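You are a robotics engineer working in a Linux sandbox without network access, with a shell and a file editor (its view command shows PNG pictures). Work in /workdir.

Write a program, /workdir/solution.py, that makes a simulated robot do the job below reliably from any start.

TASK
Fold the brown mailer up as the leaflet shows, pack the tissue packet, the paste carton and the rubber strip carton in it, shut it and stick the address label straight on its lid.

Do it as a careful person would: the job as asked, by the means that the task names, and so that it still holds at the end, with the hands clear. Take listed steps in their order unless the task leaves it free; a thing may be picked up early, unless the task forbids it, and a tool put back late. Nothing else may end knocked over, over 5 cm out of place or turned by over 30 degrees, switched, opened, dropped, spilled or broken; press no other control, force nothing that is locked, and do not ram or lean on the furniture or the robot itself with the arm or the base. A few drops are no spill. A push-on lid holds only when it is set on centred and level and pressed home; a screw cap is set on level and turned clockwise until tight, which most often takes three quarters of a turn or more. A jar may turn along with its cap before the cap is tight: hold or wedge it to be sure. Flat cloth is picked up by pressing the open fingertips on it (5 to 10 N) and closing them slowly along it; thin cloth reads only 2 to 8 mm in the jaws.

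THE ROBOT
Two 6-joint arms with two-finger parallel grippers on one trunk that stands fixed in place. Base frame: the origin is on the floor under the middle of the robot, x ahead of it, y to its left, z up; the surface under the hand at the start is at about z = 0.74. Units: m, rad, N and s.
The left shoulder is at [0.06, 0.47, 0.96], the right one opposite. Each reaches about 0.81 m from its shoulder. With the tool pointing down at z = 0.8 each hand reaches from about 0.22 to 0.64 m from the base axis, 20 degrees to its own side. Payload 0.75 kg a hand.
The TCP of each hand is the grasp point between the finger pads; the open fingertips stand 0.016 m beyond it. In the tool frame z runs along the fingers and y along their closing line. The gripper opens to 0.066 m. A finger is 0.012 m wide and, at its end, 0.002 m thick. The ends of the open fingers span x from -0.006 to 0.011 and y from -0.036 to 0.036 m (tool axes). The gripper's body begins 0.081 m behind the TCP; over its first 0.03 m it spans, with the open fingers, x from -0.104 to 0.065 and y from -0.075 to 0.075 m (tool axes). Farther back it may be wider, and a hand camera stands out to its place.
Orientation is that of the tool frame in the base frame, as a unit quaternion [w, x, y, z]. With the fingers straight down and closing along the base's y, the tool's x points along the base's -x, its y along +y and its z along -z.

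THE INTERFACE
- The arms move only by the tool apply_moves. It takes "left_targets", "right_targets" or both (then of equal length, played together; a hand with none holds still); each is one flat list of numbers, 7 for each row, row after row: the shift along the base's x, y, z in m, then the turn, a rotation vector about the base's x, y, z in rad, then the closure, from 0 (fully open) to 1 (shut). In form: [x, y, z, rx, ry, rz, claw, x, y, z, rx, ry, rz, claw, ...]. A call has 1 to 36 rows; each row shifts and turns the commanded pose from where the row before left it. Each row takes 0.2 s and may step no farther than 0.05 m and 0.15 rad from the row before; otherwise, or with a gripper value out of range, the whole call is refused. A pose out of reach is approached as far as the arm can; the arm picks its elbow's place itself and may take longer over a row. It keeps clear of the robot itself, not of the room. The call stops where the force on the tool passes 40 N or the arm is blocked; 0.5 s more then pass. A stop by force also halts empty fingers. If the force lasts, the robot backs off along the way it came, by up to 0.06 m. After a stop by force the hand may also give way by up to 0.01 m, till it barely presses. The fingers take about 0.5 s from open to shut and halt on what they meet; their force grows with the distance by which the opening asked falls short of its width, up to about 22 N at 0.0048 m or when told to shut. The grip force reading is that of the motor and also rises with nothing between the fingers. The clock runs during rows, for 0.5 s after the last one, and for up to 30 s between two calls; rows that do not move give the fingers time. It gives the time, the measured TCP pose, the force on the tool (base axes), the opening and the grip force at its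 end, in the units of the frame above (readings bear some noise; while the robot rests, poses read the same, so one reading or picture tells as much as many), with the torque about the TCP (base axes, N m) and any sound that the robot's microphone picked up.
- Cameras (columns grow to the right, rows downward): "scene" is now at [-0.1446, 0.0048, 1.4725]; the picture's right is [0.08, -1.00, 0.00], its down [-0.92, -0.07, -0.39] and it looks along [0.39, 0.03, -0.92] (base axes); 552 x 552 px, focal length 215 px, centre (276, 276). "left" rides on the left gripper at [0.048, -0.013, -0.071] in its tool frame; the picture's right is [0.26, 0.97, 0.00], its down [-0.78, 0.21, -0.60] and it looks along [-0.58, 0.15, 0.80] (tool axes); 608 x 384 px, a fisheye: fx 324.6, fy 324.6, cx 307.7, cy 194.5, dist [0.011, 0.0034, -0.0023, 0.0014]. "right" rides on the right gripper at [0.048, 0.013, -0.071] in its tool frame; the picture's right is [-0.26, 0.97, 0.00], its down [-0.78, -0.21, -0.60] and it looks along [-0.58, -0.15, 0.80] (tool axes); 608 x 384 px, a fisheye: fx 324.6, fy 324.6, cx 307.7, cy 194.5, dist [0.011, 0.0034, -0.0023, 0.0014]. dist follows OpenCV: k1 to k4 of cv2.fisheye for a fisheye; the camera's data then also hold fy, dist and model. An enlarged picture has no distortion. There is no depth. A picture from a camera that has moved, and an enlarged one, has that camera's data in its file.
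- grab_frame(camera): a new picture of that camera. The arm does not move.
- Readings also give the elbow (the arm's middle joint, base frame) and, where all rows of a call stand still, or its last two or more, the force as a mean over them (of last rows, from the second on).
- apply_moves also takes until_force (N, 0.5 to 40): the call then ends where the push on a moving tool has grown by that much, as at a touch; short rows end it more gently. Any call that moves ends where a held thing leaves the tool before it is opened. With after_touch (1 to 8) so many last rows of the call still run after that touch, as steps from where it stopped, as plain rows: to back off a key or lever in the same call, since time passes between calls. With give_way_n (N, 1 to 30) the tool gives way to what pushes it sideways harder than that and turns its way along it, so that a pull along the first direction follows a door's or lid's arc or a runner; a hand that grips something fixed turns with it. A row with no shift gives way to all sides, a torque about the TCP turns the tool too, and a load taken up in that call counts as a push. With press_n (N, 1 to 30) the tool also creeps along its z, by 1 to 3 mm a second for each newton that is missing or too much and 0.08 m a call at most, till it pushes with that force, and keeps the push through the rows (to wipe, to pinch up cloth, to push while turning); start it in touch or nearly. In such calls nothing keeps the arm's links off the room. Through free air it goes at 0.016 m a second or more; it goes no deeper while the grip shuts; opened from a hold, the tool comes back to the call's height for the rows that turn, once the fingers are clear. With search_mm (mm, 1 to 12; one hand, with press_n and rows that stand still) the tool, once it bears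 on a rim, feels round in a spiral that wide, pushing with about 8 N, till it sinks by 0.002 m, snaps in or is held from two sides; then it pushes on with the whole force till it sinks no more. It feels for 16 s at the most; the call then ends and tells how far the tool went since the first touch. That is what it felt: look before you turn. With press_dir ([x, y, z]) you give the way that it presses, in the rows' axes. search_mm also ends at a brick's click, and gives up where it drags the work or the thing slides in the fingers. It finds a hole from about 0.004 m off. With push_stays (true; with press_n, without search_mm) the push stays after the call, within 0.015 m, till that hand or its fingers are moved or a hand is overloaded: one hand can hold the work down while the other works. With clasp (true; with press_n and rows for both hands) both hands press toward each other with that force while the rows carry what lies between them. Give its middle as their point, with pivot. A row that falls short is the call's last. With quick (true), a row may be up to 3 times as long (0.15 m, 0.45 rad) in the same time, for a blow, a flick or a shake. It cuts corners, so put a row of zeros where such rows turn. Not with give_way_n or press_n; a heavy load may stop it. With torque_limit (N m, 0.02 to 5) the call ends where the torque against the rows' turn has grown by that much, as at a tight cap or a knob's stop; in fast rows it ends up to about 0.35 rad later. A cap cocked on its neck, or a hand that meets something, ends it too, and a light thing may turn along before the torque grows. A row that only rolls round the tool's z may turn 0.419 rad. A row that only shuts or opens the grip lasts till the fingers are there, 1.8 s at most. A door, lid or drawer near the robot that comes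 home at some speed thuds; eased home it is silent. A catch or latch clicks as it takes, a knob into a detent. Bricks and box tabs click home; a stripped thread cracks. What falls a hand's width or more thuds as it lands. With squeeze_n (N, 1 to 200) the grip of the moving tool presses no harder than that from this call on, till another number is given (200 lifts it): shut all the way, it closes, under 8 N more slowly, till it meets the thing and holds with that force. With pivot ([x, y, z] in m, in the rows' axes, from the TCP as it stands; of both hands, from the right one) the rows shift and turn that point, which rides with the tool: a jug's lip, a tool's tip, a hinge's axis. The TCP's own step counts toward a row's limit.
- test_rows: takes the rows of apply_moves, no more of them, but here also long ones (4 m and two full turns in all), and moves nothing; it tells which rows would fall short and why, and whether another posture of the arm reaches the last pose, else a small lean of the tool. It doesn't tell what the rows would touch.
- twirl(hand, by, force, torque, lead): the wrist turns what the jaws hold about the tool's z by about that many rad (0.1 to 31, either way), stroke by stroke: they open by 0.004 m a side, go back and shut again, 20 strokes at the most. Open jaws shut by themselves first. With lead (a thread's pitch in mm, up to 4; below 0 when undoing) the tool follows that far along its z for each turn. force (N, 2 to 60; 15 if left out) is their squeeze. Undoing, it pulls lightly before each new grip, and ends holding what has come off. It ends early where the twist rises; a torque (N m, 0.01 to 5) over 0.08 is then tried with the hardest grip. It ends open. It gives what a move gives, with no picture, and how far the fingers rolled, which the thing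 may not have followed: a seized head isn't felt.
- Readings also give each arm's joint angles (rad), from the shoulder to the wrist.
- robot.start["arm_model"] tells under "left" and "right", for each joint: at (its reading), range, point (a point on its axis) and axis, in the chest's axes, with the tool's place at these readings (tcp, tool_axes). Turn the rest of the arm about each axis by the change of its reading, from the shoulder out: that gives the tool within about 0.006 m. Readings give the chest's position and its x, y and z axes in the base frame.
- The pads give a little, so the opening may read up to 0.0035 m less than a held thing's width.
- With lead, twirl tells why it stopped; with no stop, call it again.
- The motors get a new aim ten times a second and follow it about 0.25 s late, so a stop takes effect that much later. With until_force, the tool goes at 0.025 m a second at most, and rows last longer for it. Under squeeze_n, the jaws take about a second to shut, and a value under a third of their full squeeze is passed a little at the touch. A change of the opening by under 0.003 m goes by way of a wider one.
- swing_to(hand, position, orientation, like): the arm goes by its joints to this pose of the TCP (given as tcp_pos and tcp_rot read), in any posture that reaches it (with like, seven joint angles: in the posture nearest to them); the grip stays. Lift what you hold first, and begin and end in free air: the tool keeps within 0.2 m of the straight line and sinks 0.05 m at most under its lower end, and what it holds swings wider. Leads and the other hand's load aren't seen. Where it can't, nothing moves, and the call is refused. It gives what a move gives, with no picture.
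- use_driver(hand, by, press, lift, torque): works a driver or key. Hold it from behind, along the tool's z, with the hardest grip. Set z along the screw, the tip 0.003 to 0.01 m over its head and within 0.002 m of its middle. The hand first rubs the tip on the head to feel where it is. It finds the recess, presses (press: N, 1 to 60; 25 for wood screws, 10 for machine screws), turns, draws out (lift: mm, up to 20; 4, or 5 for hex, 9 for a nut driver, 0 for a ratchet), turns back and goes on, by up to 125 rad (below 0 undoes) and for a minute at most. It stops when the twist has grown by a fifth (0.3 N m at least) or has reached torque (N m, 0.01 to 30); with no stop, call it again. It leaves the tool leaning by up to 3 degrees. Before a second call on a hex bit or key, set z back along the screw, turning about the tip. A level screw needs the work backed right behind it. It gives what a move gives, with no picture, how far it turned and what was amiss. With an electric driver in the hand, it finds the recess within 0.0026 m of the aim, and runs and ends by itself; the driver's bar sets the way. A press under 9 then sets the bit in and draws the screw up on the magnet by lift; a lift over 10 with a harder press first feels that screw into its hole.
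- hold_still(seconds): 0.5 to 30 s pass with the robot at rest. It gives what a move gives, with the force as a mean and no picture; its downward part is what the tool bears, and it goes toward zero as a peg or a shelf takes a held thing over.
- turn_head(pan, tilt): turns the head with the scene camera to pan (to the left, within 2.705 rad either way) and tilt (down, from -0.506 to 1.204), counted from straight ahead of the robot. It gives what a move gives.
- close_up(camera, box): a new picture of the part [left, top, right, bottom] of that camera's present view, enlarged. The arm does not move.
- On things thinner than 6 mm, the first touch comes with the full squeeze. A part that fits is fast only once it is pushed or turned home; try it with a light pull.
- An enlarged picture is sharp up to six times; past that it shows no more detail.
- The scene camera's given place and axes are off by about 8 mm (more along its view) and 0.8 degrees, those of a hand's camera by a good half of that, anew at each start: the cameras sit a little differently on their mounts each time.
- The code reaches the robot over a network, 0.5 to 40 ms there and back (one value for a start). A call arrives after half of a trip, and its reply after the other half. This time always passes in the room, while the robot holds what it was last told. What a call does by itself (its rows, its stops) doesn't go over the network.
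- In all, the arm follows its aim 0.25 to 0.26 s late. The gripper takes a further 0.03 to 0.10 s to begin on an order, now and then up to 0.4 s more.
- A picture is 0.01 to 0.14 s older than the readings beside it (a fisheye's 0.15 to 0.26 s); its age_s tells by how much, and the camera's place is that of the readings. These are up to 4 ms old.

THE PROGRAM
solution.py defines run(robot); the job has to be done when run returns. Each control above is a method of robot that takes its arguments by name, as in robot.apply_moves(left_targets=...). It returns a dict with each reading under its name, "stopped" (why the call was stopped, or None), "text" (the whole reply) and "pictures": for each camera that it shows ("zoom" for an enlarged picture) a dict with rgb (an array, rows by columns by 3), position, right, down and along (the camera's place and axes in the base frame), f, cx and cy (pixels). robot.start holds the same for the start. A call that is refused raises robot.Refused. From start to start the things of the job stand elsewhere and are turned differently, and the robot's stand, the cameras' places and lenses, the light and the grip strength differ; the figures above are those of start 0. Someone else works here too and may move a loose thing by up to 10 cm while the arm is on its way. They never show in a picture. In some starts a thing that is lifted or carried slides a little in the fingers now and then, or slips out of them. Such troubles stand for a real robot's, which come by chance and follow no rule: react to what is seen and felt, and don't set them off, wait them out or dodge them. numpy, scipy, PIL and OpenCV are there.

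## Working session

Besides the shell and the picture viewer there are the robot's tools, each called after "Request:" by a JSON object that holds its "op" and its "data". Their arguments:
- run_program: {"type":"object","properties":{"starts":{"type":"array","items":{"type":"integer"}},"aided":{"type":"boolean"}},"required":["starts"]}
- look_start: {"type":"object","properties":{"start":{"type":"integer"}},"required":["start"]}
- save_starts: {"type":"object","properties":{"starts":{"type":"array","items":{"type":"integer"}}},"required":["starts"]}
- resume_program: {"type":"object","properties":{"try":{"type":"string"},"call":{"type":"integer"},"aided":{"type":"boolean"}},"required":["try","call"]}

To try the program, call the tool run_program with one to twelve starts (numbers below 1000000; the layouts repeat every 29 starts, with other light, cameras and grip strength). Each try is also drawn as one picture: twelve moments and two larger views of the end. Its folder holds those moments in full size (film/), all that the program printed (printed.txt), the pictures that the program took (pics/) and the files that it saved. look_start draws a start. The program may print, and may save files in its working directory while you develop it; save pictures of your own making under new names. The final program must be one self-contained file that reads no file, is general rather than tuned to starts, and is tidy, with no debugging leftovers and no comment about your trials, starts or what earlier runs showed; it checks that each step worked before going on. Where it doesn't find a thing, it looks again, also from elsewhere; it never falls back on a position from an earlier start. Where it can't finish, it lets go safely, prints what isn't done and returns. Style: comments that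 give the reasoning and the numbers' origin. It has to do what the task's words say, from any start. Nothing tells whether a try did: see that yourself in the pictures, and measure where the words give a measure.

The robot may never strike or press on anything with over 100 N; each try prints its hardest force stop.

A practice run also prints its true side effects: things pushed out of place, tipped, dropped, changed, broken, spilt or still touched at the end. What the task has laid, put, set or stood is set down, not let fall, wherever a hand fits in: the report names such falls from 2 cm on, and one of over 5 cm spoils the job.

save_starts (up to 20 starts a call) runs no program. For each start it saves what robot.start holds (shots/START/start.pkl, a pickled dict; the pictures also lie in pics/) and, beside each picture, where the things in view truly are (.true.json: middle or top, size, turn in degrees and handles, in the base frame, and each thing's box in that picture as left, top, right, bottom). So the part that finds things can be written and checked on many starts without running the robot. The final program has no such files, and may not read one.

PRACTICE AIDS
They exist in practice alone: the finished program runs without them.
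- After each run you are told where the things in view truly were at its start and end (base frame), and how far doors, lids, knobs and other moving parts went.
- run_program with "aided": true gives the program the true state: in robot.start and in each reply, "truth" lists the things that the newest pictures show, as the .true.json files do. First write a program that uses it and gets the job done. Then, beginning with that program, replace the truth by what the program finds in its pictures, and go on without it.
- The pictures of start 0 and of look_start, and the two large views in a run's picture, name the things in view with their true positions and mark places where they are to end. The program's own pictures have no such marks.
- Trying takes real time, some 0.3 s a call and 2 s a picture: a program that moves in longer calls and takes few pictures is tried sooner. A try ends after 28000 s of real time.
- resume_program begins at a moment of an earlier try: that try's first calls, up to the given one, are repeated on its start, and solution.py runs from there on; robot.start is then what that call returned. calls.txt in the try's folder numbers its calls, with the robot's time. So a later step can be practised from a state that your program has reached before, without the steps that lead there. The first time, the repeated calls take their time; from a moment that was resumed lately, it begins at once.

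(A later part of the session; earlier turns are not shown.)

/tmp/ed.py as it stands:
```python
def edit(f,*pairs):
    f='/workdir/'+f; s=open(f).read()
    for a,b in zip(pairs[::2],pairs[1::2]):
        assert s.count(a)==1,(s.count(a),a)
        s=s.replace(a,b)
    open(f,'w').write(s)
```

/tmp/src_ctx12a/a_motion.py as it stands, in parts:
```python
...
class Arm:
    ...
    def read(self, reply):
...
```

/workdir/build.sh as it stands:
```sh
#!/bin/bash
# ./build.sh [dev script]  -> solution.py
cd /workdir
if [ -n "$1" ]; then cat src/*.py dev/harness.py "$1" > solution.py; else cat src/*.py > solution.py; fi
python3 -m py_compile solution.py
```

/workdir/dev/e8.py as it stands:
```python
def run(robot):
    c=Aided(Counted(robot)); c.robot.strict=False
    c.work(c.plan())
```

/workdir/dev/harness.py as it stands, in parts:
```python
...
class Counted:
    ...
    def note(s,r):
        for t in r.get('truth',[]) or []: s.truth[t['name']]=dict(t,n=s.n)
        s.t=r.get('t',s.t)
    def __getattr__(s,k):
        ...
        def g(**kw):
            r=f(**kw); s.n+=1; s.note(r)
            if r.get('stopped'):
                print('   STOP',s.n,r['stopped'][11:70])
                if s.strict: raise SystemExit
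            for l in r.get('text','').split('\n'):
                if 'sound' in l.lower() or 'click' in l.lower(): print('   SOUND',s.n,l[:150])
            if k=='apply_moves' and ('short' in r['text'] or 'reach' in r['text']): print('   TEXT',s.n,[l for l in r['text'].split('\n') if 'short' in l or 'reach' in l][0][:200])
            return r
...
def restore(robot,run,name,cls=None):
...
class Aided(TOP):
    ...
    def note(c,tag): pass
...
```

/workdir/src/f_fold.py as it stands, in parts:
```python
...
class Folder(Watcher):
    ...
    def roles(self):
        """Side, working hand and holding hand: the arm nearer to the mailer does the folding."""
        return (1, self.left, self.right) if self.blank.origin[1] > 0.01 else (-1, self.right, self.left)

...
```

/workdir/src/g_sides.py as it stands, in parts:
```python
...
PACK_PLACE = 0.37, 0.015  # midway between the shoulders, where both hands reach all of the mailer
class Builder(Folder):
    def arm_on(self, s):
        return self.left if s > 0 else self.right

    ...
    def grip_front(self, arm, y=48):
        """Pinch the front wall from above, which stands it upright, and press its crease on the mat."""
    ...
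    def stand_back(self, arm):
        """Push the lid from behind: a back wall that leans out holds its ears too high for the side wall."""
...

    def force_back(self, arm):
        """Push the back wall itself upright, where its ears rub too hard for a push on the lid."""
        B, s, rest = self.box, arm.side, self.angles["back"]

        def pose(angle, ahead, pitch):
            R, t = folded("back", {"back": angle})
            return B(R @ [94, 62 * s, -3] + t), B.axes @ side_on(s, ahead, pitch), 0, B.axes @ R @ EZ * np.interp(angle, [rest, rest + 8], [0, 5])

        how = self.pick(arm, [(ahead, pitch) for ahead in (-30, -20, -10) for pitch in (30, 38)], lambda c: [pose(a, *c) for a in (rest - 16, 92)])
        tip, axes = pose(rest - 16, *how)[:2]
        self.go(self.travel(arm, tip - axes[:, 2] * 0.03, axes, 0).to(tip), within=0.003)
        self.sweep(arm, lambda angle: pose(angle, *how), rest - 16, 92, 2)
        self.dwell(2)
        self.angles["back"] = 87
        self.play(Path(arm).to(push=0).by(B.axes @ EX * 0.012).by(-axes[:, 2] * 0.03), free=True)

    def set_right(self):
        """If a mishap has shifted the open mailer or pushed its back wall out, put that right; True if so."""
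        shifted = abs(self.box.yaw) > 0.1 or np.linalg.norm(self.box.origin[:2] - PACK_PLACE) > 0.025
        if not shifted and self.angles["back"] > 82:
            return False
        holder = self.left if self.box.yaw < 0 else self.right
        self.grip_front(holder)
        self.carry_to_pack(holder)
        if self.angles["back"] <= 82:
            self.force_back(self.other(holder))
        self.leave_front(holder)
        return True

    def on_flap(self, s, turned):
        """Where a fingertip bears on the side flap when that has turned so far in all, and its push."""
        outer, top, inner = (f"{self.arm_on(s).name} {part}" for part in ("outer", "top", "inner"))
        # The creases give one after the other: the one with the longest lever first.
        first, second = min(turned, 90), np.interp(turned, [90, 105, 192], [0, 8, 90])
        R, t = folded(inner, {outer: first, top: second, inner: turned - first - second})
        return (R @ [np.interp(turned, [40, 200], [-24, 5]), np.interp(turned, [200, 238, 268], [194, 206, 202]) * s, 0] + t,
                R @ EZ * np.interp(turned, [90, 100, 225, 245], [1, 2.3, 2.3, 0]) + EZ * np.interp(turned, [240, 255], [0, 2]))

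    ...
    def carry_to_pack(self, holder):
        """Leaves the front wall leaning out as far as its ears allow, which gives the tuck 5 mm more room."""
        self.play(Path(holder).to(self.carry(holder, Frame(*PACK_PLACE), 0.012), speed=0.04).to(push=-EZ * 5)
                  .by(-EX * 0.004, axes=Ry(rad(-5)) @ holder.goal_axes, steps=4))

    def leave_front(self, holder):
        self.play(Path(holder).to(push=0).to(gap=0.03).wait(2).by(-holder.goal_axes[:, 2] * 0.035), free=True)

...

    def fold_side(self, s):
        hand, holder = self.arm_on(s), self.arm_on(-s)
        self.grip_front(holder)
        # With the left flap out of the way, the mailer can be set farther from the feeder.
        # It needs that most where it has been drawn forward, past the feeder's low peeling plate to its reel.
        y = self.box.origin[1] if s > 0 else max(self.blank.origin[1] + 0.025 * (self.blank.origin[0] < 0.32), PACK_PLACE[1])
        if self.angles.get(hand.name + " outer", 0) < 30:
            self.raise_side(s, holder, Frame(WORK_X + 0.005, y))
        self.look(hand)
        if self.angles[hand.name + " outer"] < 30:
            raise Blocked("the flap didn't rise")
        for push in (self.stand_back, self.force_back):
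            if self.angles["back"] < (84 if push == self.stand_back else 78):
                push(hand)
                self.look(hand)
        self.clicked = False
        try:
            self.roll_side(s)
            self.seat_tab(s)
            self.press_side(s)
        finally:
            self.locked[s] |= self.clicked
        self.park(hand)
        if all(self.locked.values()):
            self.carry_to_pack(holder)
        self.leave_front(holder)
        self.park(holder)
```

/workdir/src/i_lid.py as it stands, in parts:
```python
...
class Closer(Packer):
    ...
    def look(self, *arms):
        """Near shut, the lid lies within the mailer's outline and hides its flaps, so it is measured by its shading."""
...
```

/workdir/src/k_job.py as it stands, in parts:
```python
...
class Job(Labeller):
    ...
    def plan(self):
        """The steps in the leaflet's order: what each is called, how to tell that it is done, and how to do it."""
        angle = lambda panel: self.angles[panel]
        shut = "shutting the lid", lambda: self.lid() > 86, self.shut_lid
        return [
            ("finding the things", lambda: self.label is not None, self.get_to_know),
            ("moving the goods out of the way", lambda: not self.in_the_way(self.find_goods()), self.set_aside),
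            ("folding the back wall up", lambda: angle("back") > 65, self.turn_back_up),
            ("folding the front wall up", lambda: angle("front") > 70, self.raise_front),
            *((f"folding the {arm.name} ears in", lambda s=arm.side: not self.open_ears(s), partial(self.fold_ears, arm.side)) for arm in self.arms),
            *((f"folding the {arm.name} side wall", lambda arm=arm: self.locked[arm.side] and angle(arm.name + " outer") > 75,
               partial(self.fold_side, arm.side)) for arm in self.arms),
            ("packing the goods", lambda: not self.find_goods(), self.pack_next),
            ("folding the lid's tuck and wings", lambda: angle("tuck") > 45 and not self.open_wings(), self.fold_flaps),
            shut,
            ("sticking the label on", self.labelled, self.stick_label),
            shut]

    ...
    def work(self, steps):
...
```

```bash
cd /workdir; cat src/i_lid.py src/j_label.py
```

```text
# ---------------------------------------------------------------- the lid

LID_Z = 61  # the top of the shut lid


class Closer(Packer):

    def grip_tuck(self, arm, tucks=(), lids=()):
        """Pinch the tuck by its side edge, so that it can be brought to these angles; gives pose(tuck, lid)."""
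        B, s, rest, lid = self.box, arm.side, self.angles["tuck"], self.lid()

        def pose(tuck, lid, out, roll):
            R, t = folded("tuck", {**self.angles, "lid": lid + 90 - self.angles["back"], "tuck": tuck})
            along = R @ [-np.cos(rad(out)), -s * np.sin(rad(out)), 0]
            return B(R @ [229, 60 * s, CARD / 2] + t), B.axes @ aim(along, R @ EZ * roll), 0, -EZ * 3

        how = self.pick(arm, [(out, roll) for out in (70, 80, 60) for roll in (s, -s)],
                        lambda c: [pose(angle, lid, *c) for angle in (rest, *tucks)] + [pose(rest, angle, *c) for angle in lids])
        tip, axes = pose(rest, lid, *how)[:2]
        self.go(self.travel(arm, tip - axes[:, 2] * 0.035, axes, 0.04).to(tip), within=0.002)
        self.play(Path(arm).to(gap=0.003, steps=5).to(gap=0).wait(2).to(push=-EZ * 3))
        return lambda tuck, lid=lid: pose(tuck, lid, *how)

    def leave_tuck(self, arm):
        self.play(Path(arm).to(push=0).to(gap=0.025).wait(2).by(-arm.goal_axes[:, 2] * 0.04), free=True)

    def fold_wing(self, s, top):
        """One finger pushes a wing round its crease; the other, behind the lid, lets the jaws set how far."""
        B, hand = self.box, self.arm_on(s)
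        wing, rest = hand.name + " wing", self.angles.get(hand.name + " wing", 0)
        inward = B.axes @ folded("lid", self.angles)[0] @ EZ

        def pose(angle, ahead, pitch):
            R, t = folded(wing, {**self.angles, wing: angle})
            axes = B.axes @ side_on(s, ahead, pitch)
            gap = max(0, 36 * np.sin(rad(angle)) + CARD + np.interp(angle, [-10, 20, 125, 150], [0, 7, 7, 0])) * MM
            tip = B(R @ [158, 118 * s, np.interp(angle, [40, 130], [-2.5, 0])] + t) - finger(axes, gap, inward)
            return tip, axes, gap, B.axes @ R @ EZ * np.interp(angle, [rest, rest + 16, 130, 150], [0, 2, 2, 0])

        how = self.pick(hand, [(ahead, pitch) for pitch in (25, 15, 35) for ahead in (0, 5, -5)],
                        lambda c: [pose(angle, *c) for angle in (rest - 22, 60, 100, top)])
        push = lambda angle: pose(angle, *how)
        tip, axes, gap, _ = push(rest - 22)
        self.go(self.travel(hand, tip - axes[:, 2] * 0.03, axes, gap).to(tip), within=0.002)
        self.sweep(hand, push, rest - 22, top, 5)
        self.dwell(5)
        self.sweep(hand, push, top, 82, 10, loaded=False)
        self.angles[wing] = 94
        self.play(Path(hand).by(-axes[:, 2] * 0.02), free=True)

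    def open_wings(self):
        """Sides whose wing would land on the side wall: it has 1.4 mm to spare when square."""
        return [arm.side for arm in self.arms if self.angles.get(arm.name + " wing", 0) < 90.5]

    def fold_flaps(self):
        """One hand folds the tuck, or holds the lid by it, while the other folds its wing."""
        if self.set_right():
            return
        s = (self.open_wings() or [1])[0]
        holder, rest = self.arm_on(-s), self.angles.get("tuck", 0)
        tuck = self.grip_tuck(holder, (55, 112) if rest < 45 else ())
        if rest < 45:
            # No farther than the lid's closing will bend it, for its spring is what holds the lid shut.
            self.sweep(holder, tuck, rest, 110, 4)
            self.dwell(4)
            self.sweep(holder, tuck, 110, 55, 5)
            self.angles["tuck"] = 55
        if self.open_wings():
            # A wing rests 0.64 degrees farther for each degree more that it was bent.
            rest = self.angles.get(self.arm_on(s).name + " wing", 0)
            self.fold_wing(s, 160 + (95 - rest) / 0.64 if rest > 80 else 160)
        self.leave_tuck(holder)

    def look(self, *arms):
        """Near shut, the lid lies within the mailer's outline and hides its flaps, so it is measured by its shading."""
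        flaps = {arm.name + " wing": self.angles.get(arm.name + " wing", 0) for arm in self.arms}
        super().look(*arms)
        if self.lid() > 45 and all(self.locked.values()):
            lid = self.lid_by_shading()
            # Short of 62 degrees the tuck can't be in the mailer, and it has sprung back.
            self.angles.update(flaps, lid=lid + 90 - self.angles["back"], tuck=152 - 0.7 * lid if lid > 62 else 52)

    def lid(self):
        """The lid's angle from upright."""
        return self.angles.get("lid", 0) + self.angles.get("back", 0) - 90

    def lid_by_shading(self):
        """The lid's front edge is the first step in shade ahead of its hinge, on strips that pass the label by."""
        view, xs, steps = self.view_of(self.box, 120, LID_Z), np.arange(39, -56, -0.5), []
        for ys in (range(32, 62, 2), range(62, 74), range(-74, -66)):
            shade = np.log(view.plan(self.box, xs, ys, LID_Z)[0].mean((1, 2)))
            steps.append(abs(shade[6:] - shade[:-6]))
        # The card's grain gives steps of 0.02 at most.
        step = np.r_[np.max(steps, axis=0), 1, 0]
        k = np.argmax(step > 0.045)
        while step[k + 1] > step[k]:
            k += 1
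        lids, eye = np.arange(95, 40, -1), self.box.local(view.place)
        x, _, z = np.array([on_panel("lid", {"back": 91, "lid": lid - 1}, [198, 0, 0]) for lid in lids]).T
        return np.interp(xs[k + 3], eye[0] + (x - eye[0]) * (eye[2] - LID_Z) / (eye[2] - z), lids)

    def reopen_lid(self):
        """The tuck has missed the mailer: hold a side wall down, and bend the lid back until it stays open."""
        holder, hand, lid = self.right, self.left, self.lid()
        self.hold(holder, *[(-20, -90, side_on(-1, 0, pitch)) for pitch in (35, 42)], z=60, force=7)
        tuck = self.grip_tuck(hand, lids=(20, -22))
        self.sweep(hand, lambda angle: tuck(52, angle), lid, -22, 3, loaded=False)
        self.dwell(4)
        self.sweep(hand, lambda angle: tuck(52, angle), -22, 8, 4, loaded=False)
        self.angles["lid"] = 8
        self.leave_tuck(hand)
        self.let_go(holder)

    def on_lid(self, lid, x, y, axes, force, clear=5):
        """Pose and push of a fingertip on the lid's outside; its middle stays `clear` of the card by its own thickness."""
        B, (R, t) = self.box, folded("lid", {"back": 90, "lid": lid})
        return B(R @ [x, y, -clear] + t), B.axes @ axes, 0, B.axes @ R @ EZ * force

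    def tuck_in(self):
        """One fingertip bends the tuck in while the other brings the lid down; sideways their pushes cancel."""
        B, tucker, presser = self.box, self.left, self.right
        back, rest, start = self.angles["back"], self.angles["tuck"], self.lid()

        def bent(k):
            # From k = 46 on, k is the lid's angle from upright; its stiff crease has stood the back wall up by then.
            # At 111 degrees the tuck's end passes 6 to 11 mm inside the front wall, which it does with the lid at 57.
            lid, wall = np.interp(k, [0, 46, 100], [start - 3, 46, 100]), np.interp(k, [3, 16], [back, 90])
            return {"back": wall, "lid": lid + 90 - wall, "tuck": np.interp(k, [0, 9, 28, 46, 57, 73], [rest - 11, rest + 16, 91, 107, 111, 93])}

        def on_tuck(k, first, last, pitch):
            # The fingertip bears near the tuck's end, where 5 N bend it; it stops above the front wall, which takes the tuck over.
            R, t = folded("tuck", bent(k))
            axes = B.axes @ side_on(1, np.interp(bent(k)["lid"], [5, 50], [first, last]), pitch)
            tip = R @ [np.interp(k, [35, 57, 73], [238, 235, 214]), 0, np.interp(k, [20, 50], [-2.5, -4])] + t
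            return B(tip), axes, 0, B.axes @ R @ EZ * np.interp(k, [3, 15, 45, 60, 70], [0, 1.8, 3.2, 3.2, 0])

        def riding(k, follow, pitch):
            lid = bent(k)["lid"] + bent(k)["back"] - 90
            return self.on_lid(lid, 157, -25, Ry(rad(follow * (90 - lid))) @ side_on(-1, 0, pitch),
                               np.interp(k, [22, 32, 60, 80], [0, 4, 6, 8]), np.interp(k, [20, 27], [12, 5]))

        tuck = self.pick(tucker, [(first, last, pitch) for pitch in (60, 65, 70) for first in (15, 30) for last in (50, 60, 70)],
                         lambda c: [on_tuck(k, *c) for k in (0, 25, 45, 60, 73)])
        ride = self.pick(presser, [(follow, pitch) for pitch in (30, 35) for follow in (0.8, 1, 0.6)],
                         lambda c: [riding(k, *c) for k in (20, 40, 65, 90)])
        tip, axes = on_tuck(0, *tuck)[:2]
        self.go(self.travel(tucker, tip - axes[:, 2] * 0.02, axes, 0).to(tip), within=0.002)
        self.sweep(tucker, lambda k: on_tuck(k, *tuck), 0, 20, 1.5)
        self.angles.update(bent(20))
        self.go(self.travel(presser, *riding(20, *ride)[:2], 0), within=0.002)
        for a, b in ((20, 46), (46, 73)):
            paths = Path(tucker), Path(presser)
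            for k in np.arange(a, b) + 1:
                paths[0].to(*on_tuck(k, *tuck), steps=1)
                paths[1].to(*riding(k, *ride), steps=1)
            self.play(*paths)
        self.angles.update(bent(73))
        self.play(Path(tucker).by(B.axes @ [-0.025, 0.02, 0.015], speed=0.05), free=True)
        self.sweep(presser, lambda k: riding(k, *ride), 73, 92, 2)
        self.dwell(8)
        self.angles.update(bent(90), tuck=90)
        self.let_go(presser, 0.03)

    def press_lid(self):
        """The tuck is in but the lid isn't home: press it near its front edge, beside the label's place."""
        hand, axes, lid = self.left, leaning(1, 30), self.lid()
        self.go(self.travel(hand, *self.on_lid(lid, 185, 36, axes, 0, 16)[:2], 0), within=0.002)
        self.sweep(hand, lambda k: self.on_lid(k, 185, 36, axes, np.interp(k, [lid - 5, lid + 2, 92], [0, 3, 9]), 2), lid - 8, 92, 1.5)
        self.dwell(8)
        self.angles.update(lid=180 - self.angles["back"], tuck=90)
        self.let_go(hand, 0.03)

    def shut_lid(self):
        if self.lid() > 62:
            self.press_lid()
        elif self.lid() > 30:
            self.reopen_lid()
        elif self.angles["tuck"] < 45 or self.open_wings():
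            self.fold_flaps()
        elif not self.set_right():
            self.tuck_in()


# ---------------------------------------------------------------- the label

LABEL_PLACE = 1.5, -20  # its middle on the lid, as the leaflet's view from above shows it
PINCH = -16, -30        # on its overhanging corner, clear of the feeder's peeling plate


class Labeller(Closer):

    def label_hand(self, frame, pitch):
        """Jaws one over the other, from the right and turned away from the plate; the label bends only along its length."""
        return frame.axes @ Rx(rad(-pitch)) @ side_on(-1, 16, 0) @ Rz(np.pi / 2)

    def take_label(self):
        hand = self.right
        self.find_label()
        for _ in range(4):
            was = self.label
            self.go(self.travel(hand, was(PINCH[0] - 5, PINCH[1] - 40, LABEL_Z + 45), self.label_hand(was, 25), 0.05), within=0.002)
            self.spot_label()
            if np.linalg.norm(self.label.origin - was.origin) < 0.012:
                break
        tip, axes = self.label(*PINCH, LABEL_Z), self.label_hand(self.label, 10)
        self.go(Path(hand).to(tip - axes[:, 2] * 0.03, axes, 0.02))
        self.go(Path(hand).to(tip, speed=0.04))
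        self.play(Path(hand).to(gap=0.003, steps=5).to(gap=0).wait(3))
        if hand.width > 0.002:
            raise Blocked("the fingers caught the feeder with the label")
        # Lifted by one end, it peels off with under 1 N.
        self.carried = "label"
        self.play(Path(hand).by(self.label.axes @ [0, 0.006, 0.026], speed=0.015).by(self.label.axes @ [-0.015, 0.005, 0.025], speed=0.04), free=True)

    def dab(self, y, stay=False):
        B, hand = self.box, self.left
        self.play(self.travel(hand, B(LABEL_PLACE[0], y, 72), B.axes @ leaning(1, 30), 0), free=True)
        self.settle(hand, within=0.002)
        self.play(Path(hand).to(B(LABEL_PLACE[0], y, 60), speed=0.025).to(push=-EZ * 5).wait(4))
        if not stay:
            self.play(Path(hand).to(push=0).by(EZ * 0.012), free=True)

    def stick_label(self):
        """Lay the label on from its free end, hold it down, and slide the finger out from under its glue."""
        B, hand, (x, y) = self.box, self.right, LABEL_PLACE
        if self.carried != "label":
            self.take_label()
        # Held at 22 degrees it hangs at 27, its free end 6 mm short of where it will lie and 30 mm under the fingers.
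        tip, axes = B(x + PINCH[0], y + PINCH[1] + 7, 103), self.label_hand(B, 22)
        self.go(self.travel(hand, tip, axes, carries=[[0, 0, z, 0.025] for z in (0.04, 0.07)]))
        hangs = self.find_white(Frame(*B(x, y, 0)[:2], B.yaw), 50, 94, rad(-27))
        if hangs is None:
            self.carried = None
            raise Blocked("the label isn't in the fingers")
        spin = Rz(B.yaw - hangs.yaw)
        tip = B(x, y + 2, 0) + spin @ (hand.pose()[0] - hangs.origin)
        self.go(Path(hand).to(tip, spin @ axes, speed=0.05))
        self.carried = None
        self.play(Path(hand).by(-EZ * 0.014, speed=0.02).by(B.axes @ [0, -0.004, -0.013], speed=0.015).by(B.axes @ [0, -0.002, -0.01], speed=0.015))
        for along in (31, 19, 7):
            self.dab(y + along)
        self.dab(y - 6, stay=True)
        self.play(Path(hand).by(EZ * 0.003, gap=0.008, steps=4).wait(2).by(B.axes @ [0, -0.015, 0.002], speed=0.015)
                  .by(B.axes @ [0, -0.03, 0.02]), free=True)
        self.play(Path(self.left).to(push=0).by(EZ * 0.012), free=True)
        self.park(hand)
        for along in (-19, -31):
            self.dab(y + along)

    def labelled(self):
        return self.carried is None and self.find_white(self.box, 70, LID_Z) is not None
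```

```bash
cd /workdir; python - <<'E'
exec(open('/tmp/ed.py').read())
import re
s=open('src/g_sides.py').read()
a=s.index("    def force_back("); b=s.index("    def on_flap(")
s=s[:a]+'''    def set_right(self):
        """If a mishap has shifted the open mailer, put it back; True if so."""
        if abs(self.box.yaw) < 0.1 and np.linalg.norm(self.box.origin[:2] - PACK_PLACE) < 0.025:
            return False
        holder = self.left if self.box.yaw < 0 else self.right
        self.grip_front(holder)
        self.carry_to_pack(holder)
        self.leave_front(holder)
        return True

'''+s[b:]
open('src/g_sides.py','w').write(s)
edit('src/g_sides.py','''        for push in (self.stand_back, self.force_back):
            if self.angles["back"] < (84 if push == self.stand_back else 78):
                push(hand)
                self.look(hand)
''','''        for least in (84, 79):
            if self.angles["back"] < least:
                self.stand_back(hand)
                self.look(hand)
''','''        # With the left flap out of the way, the mailer can be set farther from the feeder.
        # It needs that most where it has been drawn forward, past the feeder's low peeling plate to its reel.
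        y = self.box.origin[1] if s > 0 else''','''        # The right hand needs room between flap and feeder, most of all where the mailer
        # has been drawn forward, past the feeder's low peeling plate to its reel.
        y = self.blank.origin[1] if s > 0 else''','''    def fold_side(self, s):
        hand, holder''','''    def side_done(self, s):
        return self.locked[s] and self.angles[self.arm_on(s).name + " outer"] > 75

    def fold_side(self, s):
        hand, holder''')
edit('src/k_job.py','''            *((f"folding the {arm.name} side wall", lambda arm=arm: self.locked[arm.side] and angle(arm.name + " outer") > 75,
               partial(self.fold_side, arm.side)) for arm in self.arms),
''','''            # The rising flap on the working side brushes the creased wing and pushes the lid back,
            # so the other side goes first, to lock the back wall upright.
            *((f"folding the {nth} side wall", lambda k=k: self.side_done(k * self.roles()[0]), lambda k=k: self.fold_side(k * self.roles()[0]))
              for nth, k in (("first", -1), ("second", 1))),
''')
E
cat > dev/e1.py <<'E'
def run(robot):
    c=restore(robot,'091_start3','ears',Aided); c.robot.strict=False; c.work(c.plan()[6:8])
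E
./build.sh dev/e1.py
```

```text
(no output)
```

Request:
{"op": "resume_program", "data": {"try": "091_start3", "call": 267, "aided": true}}

```text
start 3: the program ran to its end; ended at 989 s after 83 calls; force stops 1, the hardest at 40 N; side effects: none; picture: runs/093_start3/film.png
truly, at the start (base frame, m): brown mailer middle [0.348, 0.025, 0.75], turned -90.0 degrees; tissue packet middle [0.453, 0.263, 0.757], turned 4.0 degrees; brown mailer inside top [0.352, 0.025, 0.752], turned -90.0 degrees; paste carton middle [0.427, 0.388, 0.758], turned 147.0 degrees; rubber strip carton middle [0.322, 0.302, 0.757], turned 105.0 degrees; address label middle [0.421, -0.295, 0.824], turned -90.0 degrees; brown mailer front wall middle [0.272, 0.025, 0.75], turned to 0.0 degrees (shut 90.0, open 0.0); brown mailer right front ear middle [0.273, -0.085, 0.75], turned to -0.0 degrees (shut 90.0, open 0.0); brown mailer left inner wall middle [0.348, 0.211, 0.75], turned to -0.0 degrees (shut 90.0, open 0.0); brown mailer right outer wall middle [0.348, -0.097, 0.75], turned to 0.0 degrees (shut 90.0, open 0.0); brown mailer right wall top middle [0.348, -0.13, 0.75], turned to -0.0 degrees (shut 90.0, open 0.0); brown mailer left wall top middle [0.348, 0.18, 0.75], turned to -0.0 degrees (shut 90.0, open 0.0); brown mailer back wall middle [0.425, 0.025, 0.75], turned to -0.0 degrees (shut 90.0, open 0.0); brown mailer left back ear middle [0.423, 0.136, 0.75], turned to 0.0 degrees (shut 90.0, open 0.0); brown mailer right back ear middle [0.423, -0.085, 0.75], turned to 0.0 degrees (shut 90.0, open 0.0); packing board middle [0.42, 0.025, 0.744], turned -90.0 degrees
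truly, at the end (base frame, m): brown mailer middle [0.374, 0.014, 0.75], turned -89.0 degrees; tissue packet middle [0.539, 0.353, 0.757], turned 90.0 degrees; brown mailer inside top [0.378, 0.014, 0.752], turned -89.0 degrees; paste carton middle [0.427, 0.388, 0.758], turned 147.0 degrees; rubber strip carton middle [0.328, 0.321, 0.757], turned 179.0 degrees; address label middle [0.421, -0.295, 0.824], turned -90.0 degrees; bare wing panel middle [0.39, -0.595, 0.753], turned 90.0 degrees; label feeder middle [0.482, -0.295, 0.786], turned -90.0 degrees; bare tail panel middle [0.39, -0.67, 0.753], turned -90.0 degrees; brown mailer left lid wing middle [0.428, 0.118, 0.854], turned to -2.9 degrees (shut 90.0, open 0.0); ring weight middle [0.52, -0.61, 0.75], turned -90.0 degrees; brown mailer left wall top middle [0.373, 0.104, 0.809], turned to 85.3 degrees (shut 90.0, open 0.0); brown mailer left front ear middle [0.346, 0.104, 0.778], turned to 89.4 degrees (shut 90.0, open 0.0); brown mailer left outer wall middle [0.373, 0.108, 0.78], turned to 89.5 degrees (shut 90.0, open 0.0); bare wing panel middle [0.39, -0.75, 0.753], turned -90.0 degrees; brown mailer left inner wall middle [0.373, 0.1, 0.781], turned to 94.0 degrees (shut 90.0, open 0.0)
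truly, parts that move: brown mailer front wall turns from 90 (shut) to 0 (open) degrees: 0 at the start, 0 to 91 on the way, 90.5 at the end; brown mailer right front ear turns from 90 (shut) to 0 (open) degrees: -0 at the start, -0 to 91.5 on the way, 89.4 at the end; brown mailer left inner wall turns from 90 (shut) to 0 (open) degrees: -0 at the start, -0 to 112.2 on the way, 94 at the end; brown mailer right outer wall turns from 90 (shut) to 0 (open) degrees: 0 at the start, 0 to 90.5 on the way, 89.5 at the end; brown mailer right wall top turns from 90 (shut) to 0 (open) degrees: -0 at the start, -0 to 90 on the way, 88.7 at the end; brown mailer left wall top turns from 90 (shut) to 0 (open) degrees: -0 at the start, -0 to 87.1 on the way, 85.3 at the end; brown mailer back wall turns from 90 (shut) to 0 (open) degrees: -0 at the start, -0 to 86.9 on the way, 86.3 at the end; brown mailer left back ear turns from 90 (shut) to 0 (open) degrees: 0 at the start, 0 to 89.9 on the way, 89.3 at the end
 L281 lw=16 ro=47 (395 29 0)  
 L287 B=87 lw=-4 rfe=87 (395 28 0)  
   SOUND 295 heard: click
 L300 ro=89 (396 28 1)  
<left 302> L315 lo=48 ro=96/90 (397 26 -0)  
   STOP 320 row 4 (right hand): the force on the tool passed its limit 
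     in ['seat_tab', 'fold_side'] l[7 88 22] w9 F[1 -5 -1]
folding the second side wall: stopped in row 4 (right hand): the force on the tool passed its limit at 40 N
 L327 lfe=97/88 lt=77/54 li=33/63 ro=89 (396 27 0)  
 L332 lfe=104 lbe=105 li=38 ro=96/90 (397 27 1)  
   SOUND 341 heard: click
 L348 lo=89 ro=89 (371 15 1)  
<right 350>The mailer is folded, packed, shut and labelled.
```

```bash
cd /workdir; sed -n '300,322p' runs/093_start3/calls.txt | cut -c1-260; sed -n 140,407p src/a_motion.py
```

```text
300 831.8 s close_up
301 835.4 s grab_frame
302 836.5 s hold_still
303 841.2 s apply_moves
304 845.5 s apply_moves
305 848.2 s apply_moves
306 849.5 s apply_moves
307 853.7 s apply_moves
308 855.0 s apply_moves
309 858.9 s apply_moves
310 864.6 s apply_moves
311 867.1 s hold_still
312 870.0 s apply_moves
313 871.8 s apply_moves
314 875.1 s apply_moves
315 875.1 s close_up
316 878.6 s grab_frame
317 882.4 s apply_moves
318 890.1 s apply_moves
319 897.0 s apply_moves
320 898.9 s apply_moves
321 900.0 s apply_moves
322 901.5 s apply_moves
    d = np.linalg.norm(w)
    if not 0.05 < d < UPPER + FORE:
        return None
    q1 = np.arctan2(w[1], w[0])
    q2 = (np.arctan2(np.hypot(w[0], w[1]), w[2]) - UPPER_LEAN
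          - np.arccos((UPPER**2 + d * d - FORE**2) / (2 * UPPER * d)))
    q3 = np.pi + UPPER_LEAN - np.arccos((UPPER**2 + FORE**2 - d * d) / (2 * UPPER * FORE))
    M = (Rz(q1) @ Ry(q2 + q3 - np.pi / 2)).T @ R @ WRIST_TO_TOOL.T
    q4, q5, q6 = np.arctan2(M[1, 0], -M[2, 0]), np.arccos(np.clip(M[0, 0], -1, 1)), np.arctan2(M[0, 1], M[0, 2])
    q = np.array([q1, q2, q3, q4, q5, q6])
    if near is None:
        return q
    flipped = np.array([q1, q2, q3, q4 + np.pi, -q5, q6 + np.pi])
    return min((near + wrap(q - near), near + wrap(flipped - near)), key=lambda v: abs(v - near).sum())


def sag(side, q):
    """Lead that the arm's own weight takes at each joint (masses and rates fitted to readings)."""
    _, R, axes, at = forward(side, q)
    masses = ((0.8, 0.3 * at[1] + 0.7 * at[2], 2), (0.73, 0.45 * at[2] + 0.55 * at[3], 4),
              (0.75, at[3] + R @ [-0.019, 0, 0.095], 6))
    load = sum(m * 9.81 * np.cross(axes, p - at)[:, 2] * (np.arange(6) < n) for m, p, n in masses)
    return load * np.array([0, 3.6, 2.5, 10, 5, 0]) * 1e-3


def nominal_mount(side):
    """The hand camera's given place and axes in the tool frame."""
    axes = [[0.2562 * side, 0.9666, 0], [-0.776, 0.2054 * side, -0.5964], [-0.5765, 0.1531 * side, 0.8027]]
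    return np.array([48.2, -12.75 * side, -71.4]) * MM, Rotation.from_matrix(np.array(axes).T).as_matrix()


class Arm:
    """One arm: its readings, their calibration, and the pose it was last sent to."""

    def __init__(self, name, reply):
        self.name, self.side = name, 1 if name == "left" else -1
        self.offset = np.zeros(6)      # true joint angles less the read ones
        self.sense = np.zeros(6)       # way each joint last turned, -1 to 1
        # The camera's true place and axes in the tool frame, and how many points of the fingers' outlines bear that out.
        self.mount, self.mount_fit = nominal_mount(self.side), 0
        self.read(reply)
        self.gap = min(self.width, OPENING)
        # Per joint: a constant part of its aim's lead and its wind-up, learnt from each free move.
        self.lead = np.column_stack([np.zeros(6), WIND_UP])
        self.doubt = np.array([np.diag([0.003, 0.2 * w]) ** 2 for w in WIND_UP])
        self.learnt_at = self.q.copy()
        self.find_aim()
        self.let_be()

    def read(self, reply):
        get = lambda key: np.array(reply[f"{self.name}_{key}"], float)
        q = get("joint angles")[[0, 1, 3, 4, 5, 6]] * ([-1, 1, 1, -1, 1, -1] if self.side > 0 else 1)
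        # The TCP is read finer than the joints, so it refines the three large joints.
        tcp, _, axes, points = forward(self.side, q)
        q[:3] += np.linalg.lstsq(np.cross(axes[:3], tcp - points[:3]).T, get("tcp_pos") - tcp, rcond=0.1)[0]
        self.q, self.width = q, float(get("width"))
        force = get("mean force" if f"{self.name}_mean force" in reply else "wrist_force")
        # The force reading stands for the large joints' torques, the moment for the wrist's.
        self.torque = np.r_[np.cross(axes[:3], points[3] - points[:3]) @ force, axes[3:] @ get("moment")]
        self.force = force

    def pose(self):
        """Where the fingertip truly is, and the tool's axes."""
        tcp, R = forward(self.side, self.q + self.offset)[:2]
        return tcp + R @ TIP, R

    def let_be(self):
        """Take the present pose as the goal, which ends any push."""
        self.goal, self.goal_axes = self.pose()
        self.goal_q, self.loaded_q, self.push = self.q.copy(), self.q.copy(), np.zeros(3)

    def joints(self, tip, R, near=None):
        """Readings that put the fingertip at this pose; None if the arm can't take them."""
        q = inverse(self.side, tip - R @ TIP, R, None if near is None else near + self.offset)
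        if q is None:
            return None
        q = q - self.offset
        return q if np.all(q > JOINT_LOW) and np.all(q < JOINT_HIGH) else None

    def ease(self, tip, R):
        """How well the arm takes this pose (rad to spare): under 0 it can't, from 0.35 on it works well.

        A straight wrist is to be shunned like a joint's limit: there the rolls swing wildly. So is
        a straight elbow, with which the joints' friction reads as a force large enough to stop the robot.
        """
        q = self.joints(tip, R)
        bulk = tip + (BULK - TIP) @ R.T
        room = np.maximum(bulk[:, 0] - PLATFORM_X, bulk[:, 2] - PLATFORM_Z).min()
        return -1 if q is None else min(q[4], q[2] - 0.3, (q - JOINT_LOW).min() + 0.25, (JOINT_HIGH - q).min() + 0.25, room * 60)

    def choose(self, choices, poses):
        """The first of the choices whose poses(choice) the arm takes well, or else the best."""
        rated = [(min(0.35, *(self.ease(*pose) for pose in poses(choice))), -k) for k, choice in enumerate(choices)]
        return choices[-max(rated)[1]]

    def error(self):
        """From the fingertip to its goal; against a thing this is the push, about 1 N a mm."""
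        return self.goal - self.pose()[0]

    def yields(self, q):
        """How far each joint gives way for each newton at the fingertip."""
        tcp, R, axes, points = forward(self.side, q)
        return GIVE[:, None] * np.cross(axes, tcp + R @ TIP - points)

    def felt(self):
        """The fingertip's push, from how far the joints trail their goals; good to about 2 N."""
        trust = np.array([1, 0.5, 1, 1, 1, 0.3])
        return np.linalg.lstsq(self.yields(self.q) * trust[:, None], (self.loaded_q - self.q) * trust, rcond=None)[0]

    def find_aim(self):
        """The pose that the motors aim at, from the torques: at the start, and after a stop."""
        self.aim = forward(self.side, self.q + sag(self.side, self.q) + self.lead[:, 0]
                           - (self.torque - MID_TORQUE) * GIVE)[:2]
        self.doubt[:, 0, 0] += 0.002**2

    def learn(self):
        """Kalman step on the leads, from how far a free move ended off its goal."""
        travel = abs(self.q - self.learnt_at).sum()
        self.learnt_at = self.q.copy()
        for j in range(6):
            P = self.doubt[j] + np.diag([0.001 + 0.003 * min(travel, 1), 0.02 * WIND_UP[j]]) ** 2
            h = np.array([1, self.sense[j]])
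            gain = P @ h / (h @ P @ h + 0.0007**2)
            self.lead[j] += gain * np.clip(self.goal_q[j] - self.q[j], -0.02, 0.02)
            self.lead[j, 1] = np.clip(self.lead[j, 1], 0.3 * WIND_UP[j], 2 * WIND_UP[j])
            self.doubt[j] = P - np.outer(gain, h @ P)

    def rows(self, path):
        """Rows for apply_moves that take the true fingertip along (tip, axes, gap, push) steps.

        Each joint is aimed past its goal by the lead that weight, friction and the push take.
        """
        tcp, R = self.aim
        rows = []
        for tip, axes, gap, push in path:
            q = self.joints(tip, axes, self.goal_q)
            if q is None:
                raise Failed(f"the {self.name} hand can't reach {np.round(tip, 3)}")
            loaded = q + self.yields(q) @ push
            self.sense = np.clip(self.sense + (loaded - self.loaded_q) / 0.001, -1, 1)
            tcp2, R2 = forward(self.side, loaded + sag(self.side, q) + self.lead[:, 0] + self.sense * self.lead[:, 1])[:2]
            # A row's limits are 0.05 m and 0.15 rad; what is over goes into the next row.
            shift, spin = tcp2 - tcp, rotvec(R2 @ R.T)
            shift = np.round(shift * min(1, 0.049 / max(np.linalg.norm(shift), 1e-9)), 4)
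            spin = np.round(spin * min(1, 0.148 / max(np.linalg.norm(spin), 1e-9)), 3)
            tcp, R = tcp + shift, turn(spin) @ R
            rows += [*shift, *spin, closure(gap)]
            self.goal, self.goal_axes, self.goal_q, self.gap = np.array(tip), axes, q, gap
            self.loaded_q, self.push = loaded, push
        self.aim = tcp, R
        return [float(v) for v in rows]


class Path(list):
    """Steps of one row each, built on from an arm's goal."""

    def __init__(self, arm):
        super().__init__()
        self.arm, self.end = arm, (arm.goal, arm.goal_axes, arm.gap, arm.push)

    def to(self, tip=None, axes=None, gap=None, push=None, speed=0.12, steps=None):
        p0, R0, g0, f0 = self.end
        f1 = f0 if push is None else np.zeros(3) + push
        p1 = p0 if tip is None else np.asarray(tip, float)
        spin = np.zeros(3) if axes is None else rotvec(axes @ R0.T)
        g1 = g0 if gap is None else gap
        n = steps or int(max(1, np.ceil(np.linalg.norm(p1 - p0) / (speed * ROW_TIME)),
                             np.ceil(np.linalg.norm(spin) / min(0.11, speed)), np.ceil(abs(g1 - g0) / 0.02),
                             np.ceil(np.linalg.norm(f1 - f0) / 3)))
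        for k in np.arange(1, n + 1) / n:
            self.append((p0 + (p1 - p0) * k, turn(spin * k) @ R0, g0 + (g1 - g0) * k, f0 + (f1 - f0) * k))
        self.end = self[-1]
        return self

    def by(self, shift, **how):
        return self.to(self.end[0] + shift, **how)

    def wait(self, steps):
        self.extend([self.end] * steps)
        return self


class Rig:
    """The robot's calls, with both arms kept up to date."""

    def __init__(self, robot):
        self.robot = robot
        self.left, self.right = Arm("left", robot.start), Arm("right", robot.start)
        self.arms = (self.left, self.right)
        self.clicked, self.carried = False, None

    def take(self, reply):
        for arm in self.arms:
            arm.read(reply)
        self.clicked |= "click" in reply["text"]
        return reply

    def play(self, *paths, free=False):
        """Run paths side by side; `free` if they end in free air."""
        n, done = max(len(p) for p in paths), 0
        while done < n:
            targets = {}
            for path in paths:
                # 33 rows and three still ones, which let the arm come to rest and give a mean force.
                rows = path.arm.rows(path.wait(n - len(path))[done:done + 33])
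                targets[path.arm.name + "_targets"] = rows + [0, 0, 0, 0, 0, 0, rows[-1]] * 3
            reply = self.take(self.robot.apply_moves(**targets))
            for arm in self.arms:
                if f"{arm.name} hand out of reach" in reply["text"]:
                    arm.find_aim()
            why = reply["stopped"]
            if not why:
                done += 33
                continue
            row = re.search(r"row (\d+)", why)
            done = min(done + min(int(row[1]) if row else 1, 33), n) - 1
            self.regain({path.arm: path[done][2] for path in paths})
            if "left the tool" not in why or self.carried:
                for arm in self.arms:
                    arm.let_be()
                raise Blocked(why.split(" (the")[0].split(";")[0])
            # Card that slides through the jaws counts as a thing lost. Go on, and give the other hand its push back.
            paths += tuple(Path(arm) for arm in self.arms if all(arm is not path.arm for path in paths))
            done = min(done + 1, n - 1)
        for path in paths if free else ():
            if not path.arm.push.any():
                path.arm.learn()

    def regain(self, gaps):
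        """A stop resets the aims of both arms; that shows in the torques once they have been given rows again."""
        for arm in self.arms:
            arm.gap = gaps.get(arm, arm.gap)
        self.take(self.robot.apply_moves(**{arm.name + "_targets": [0, 0, 0, 0, 0, 0, closure(arm.gap)] * 3 for arm in self.arms}))
        for arm in self.arms:
            arm.find_aim()
            arm.loaded_q = arm.q.copy()

    def settle(self, *arms, within=1.0 * MM):
        """In free air, take out what is left between the fingertips and their goals.

        False if a hand stays well off: then it has met something, and what it learnt is void.
        """
        learnt = [arm.lead.copy() for arm in arms]
        for _ in range(3):
            off = [arm for arm in arms if np.linalg.norm(arm.error()) > within]
            if not off:
                break
            for arm in off:
                # A joint within an encoder's step (1.5 mrad) of its goal is left as it is.
                miss = arm.goal_q - arm.q
                arm.sense = np.where(abs(miss) > 0.0008, np.sign(miss), 0.7 * arm.sense)
            self.play(*[Path(arm).wait(1) for arm in off], free=True)
        if all(np.linalg.norm(arm.error()) < within + 4 * MM for arm in arms):
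            return True
        for arm, lead in zip(arms, learnt):
            arm.lead = lead
        return False

    def go(self, *paths, **how):
        """Run paths that end in free air, and settle there."""
        self.play(*paths, free=True)
        if not self.settle(*[p.arm for p in paths], **how):
            raise Blocked("a hand met something on its way")

    def picture(self, camera, box=None):
        if box is None:
            return View(self.robot.grab_frame(camera=camera)["pictures"][camera])
        return View(self.robot.close_up(camera=camera, box=[int(v) for v in box])["pictures"]["zoom"])
```

```bash
cd /workdir; python - <<'E'
exec(open('/tmp/ed.py').read())
edit('dev/harness.py',"""            r=f(**kw); s.n+=1; s.note(r)
            if r.get('stopped'):
                print('   STOP',s.n,r['stopped'][11:70])
""","""            r=f(**kw); s.n+=1; s.note(r); was=s.__dict__.get('last'); s.last=r if 'left_wrist_force' in r else was
            if r.get('stopped'):
                h='left' if 'left hand' in r['stopped'] else 'right'
                print('   STOP',s.n,r['stopped'][11:50],*([np.round(x[h+'_wrist_force']) for x in(was,r) if x] if 'force' in r['stopped'] else []))
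""","""if 'sound' in l.lower() or 'click' in l.lower(): print('   SOUND',s.n,l[:150])""","""if l.startswith('heard'): print(' (%s %d)'%(l[7:40],s.n),end='')""")
E
./build.sh dev/e8.py; python -c "import ast;ast.parse(open('solution.py').read())"; cp -r src /tmp/src_ctx13a
```

```text
(no output)
```

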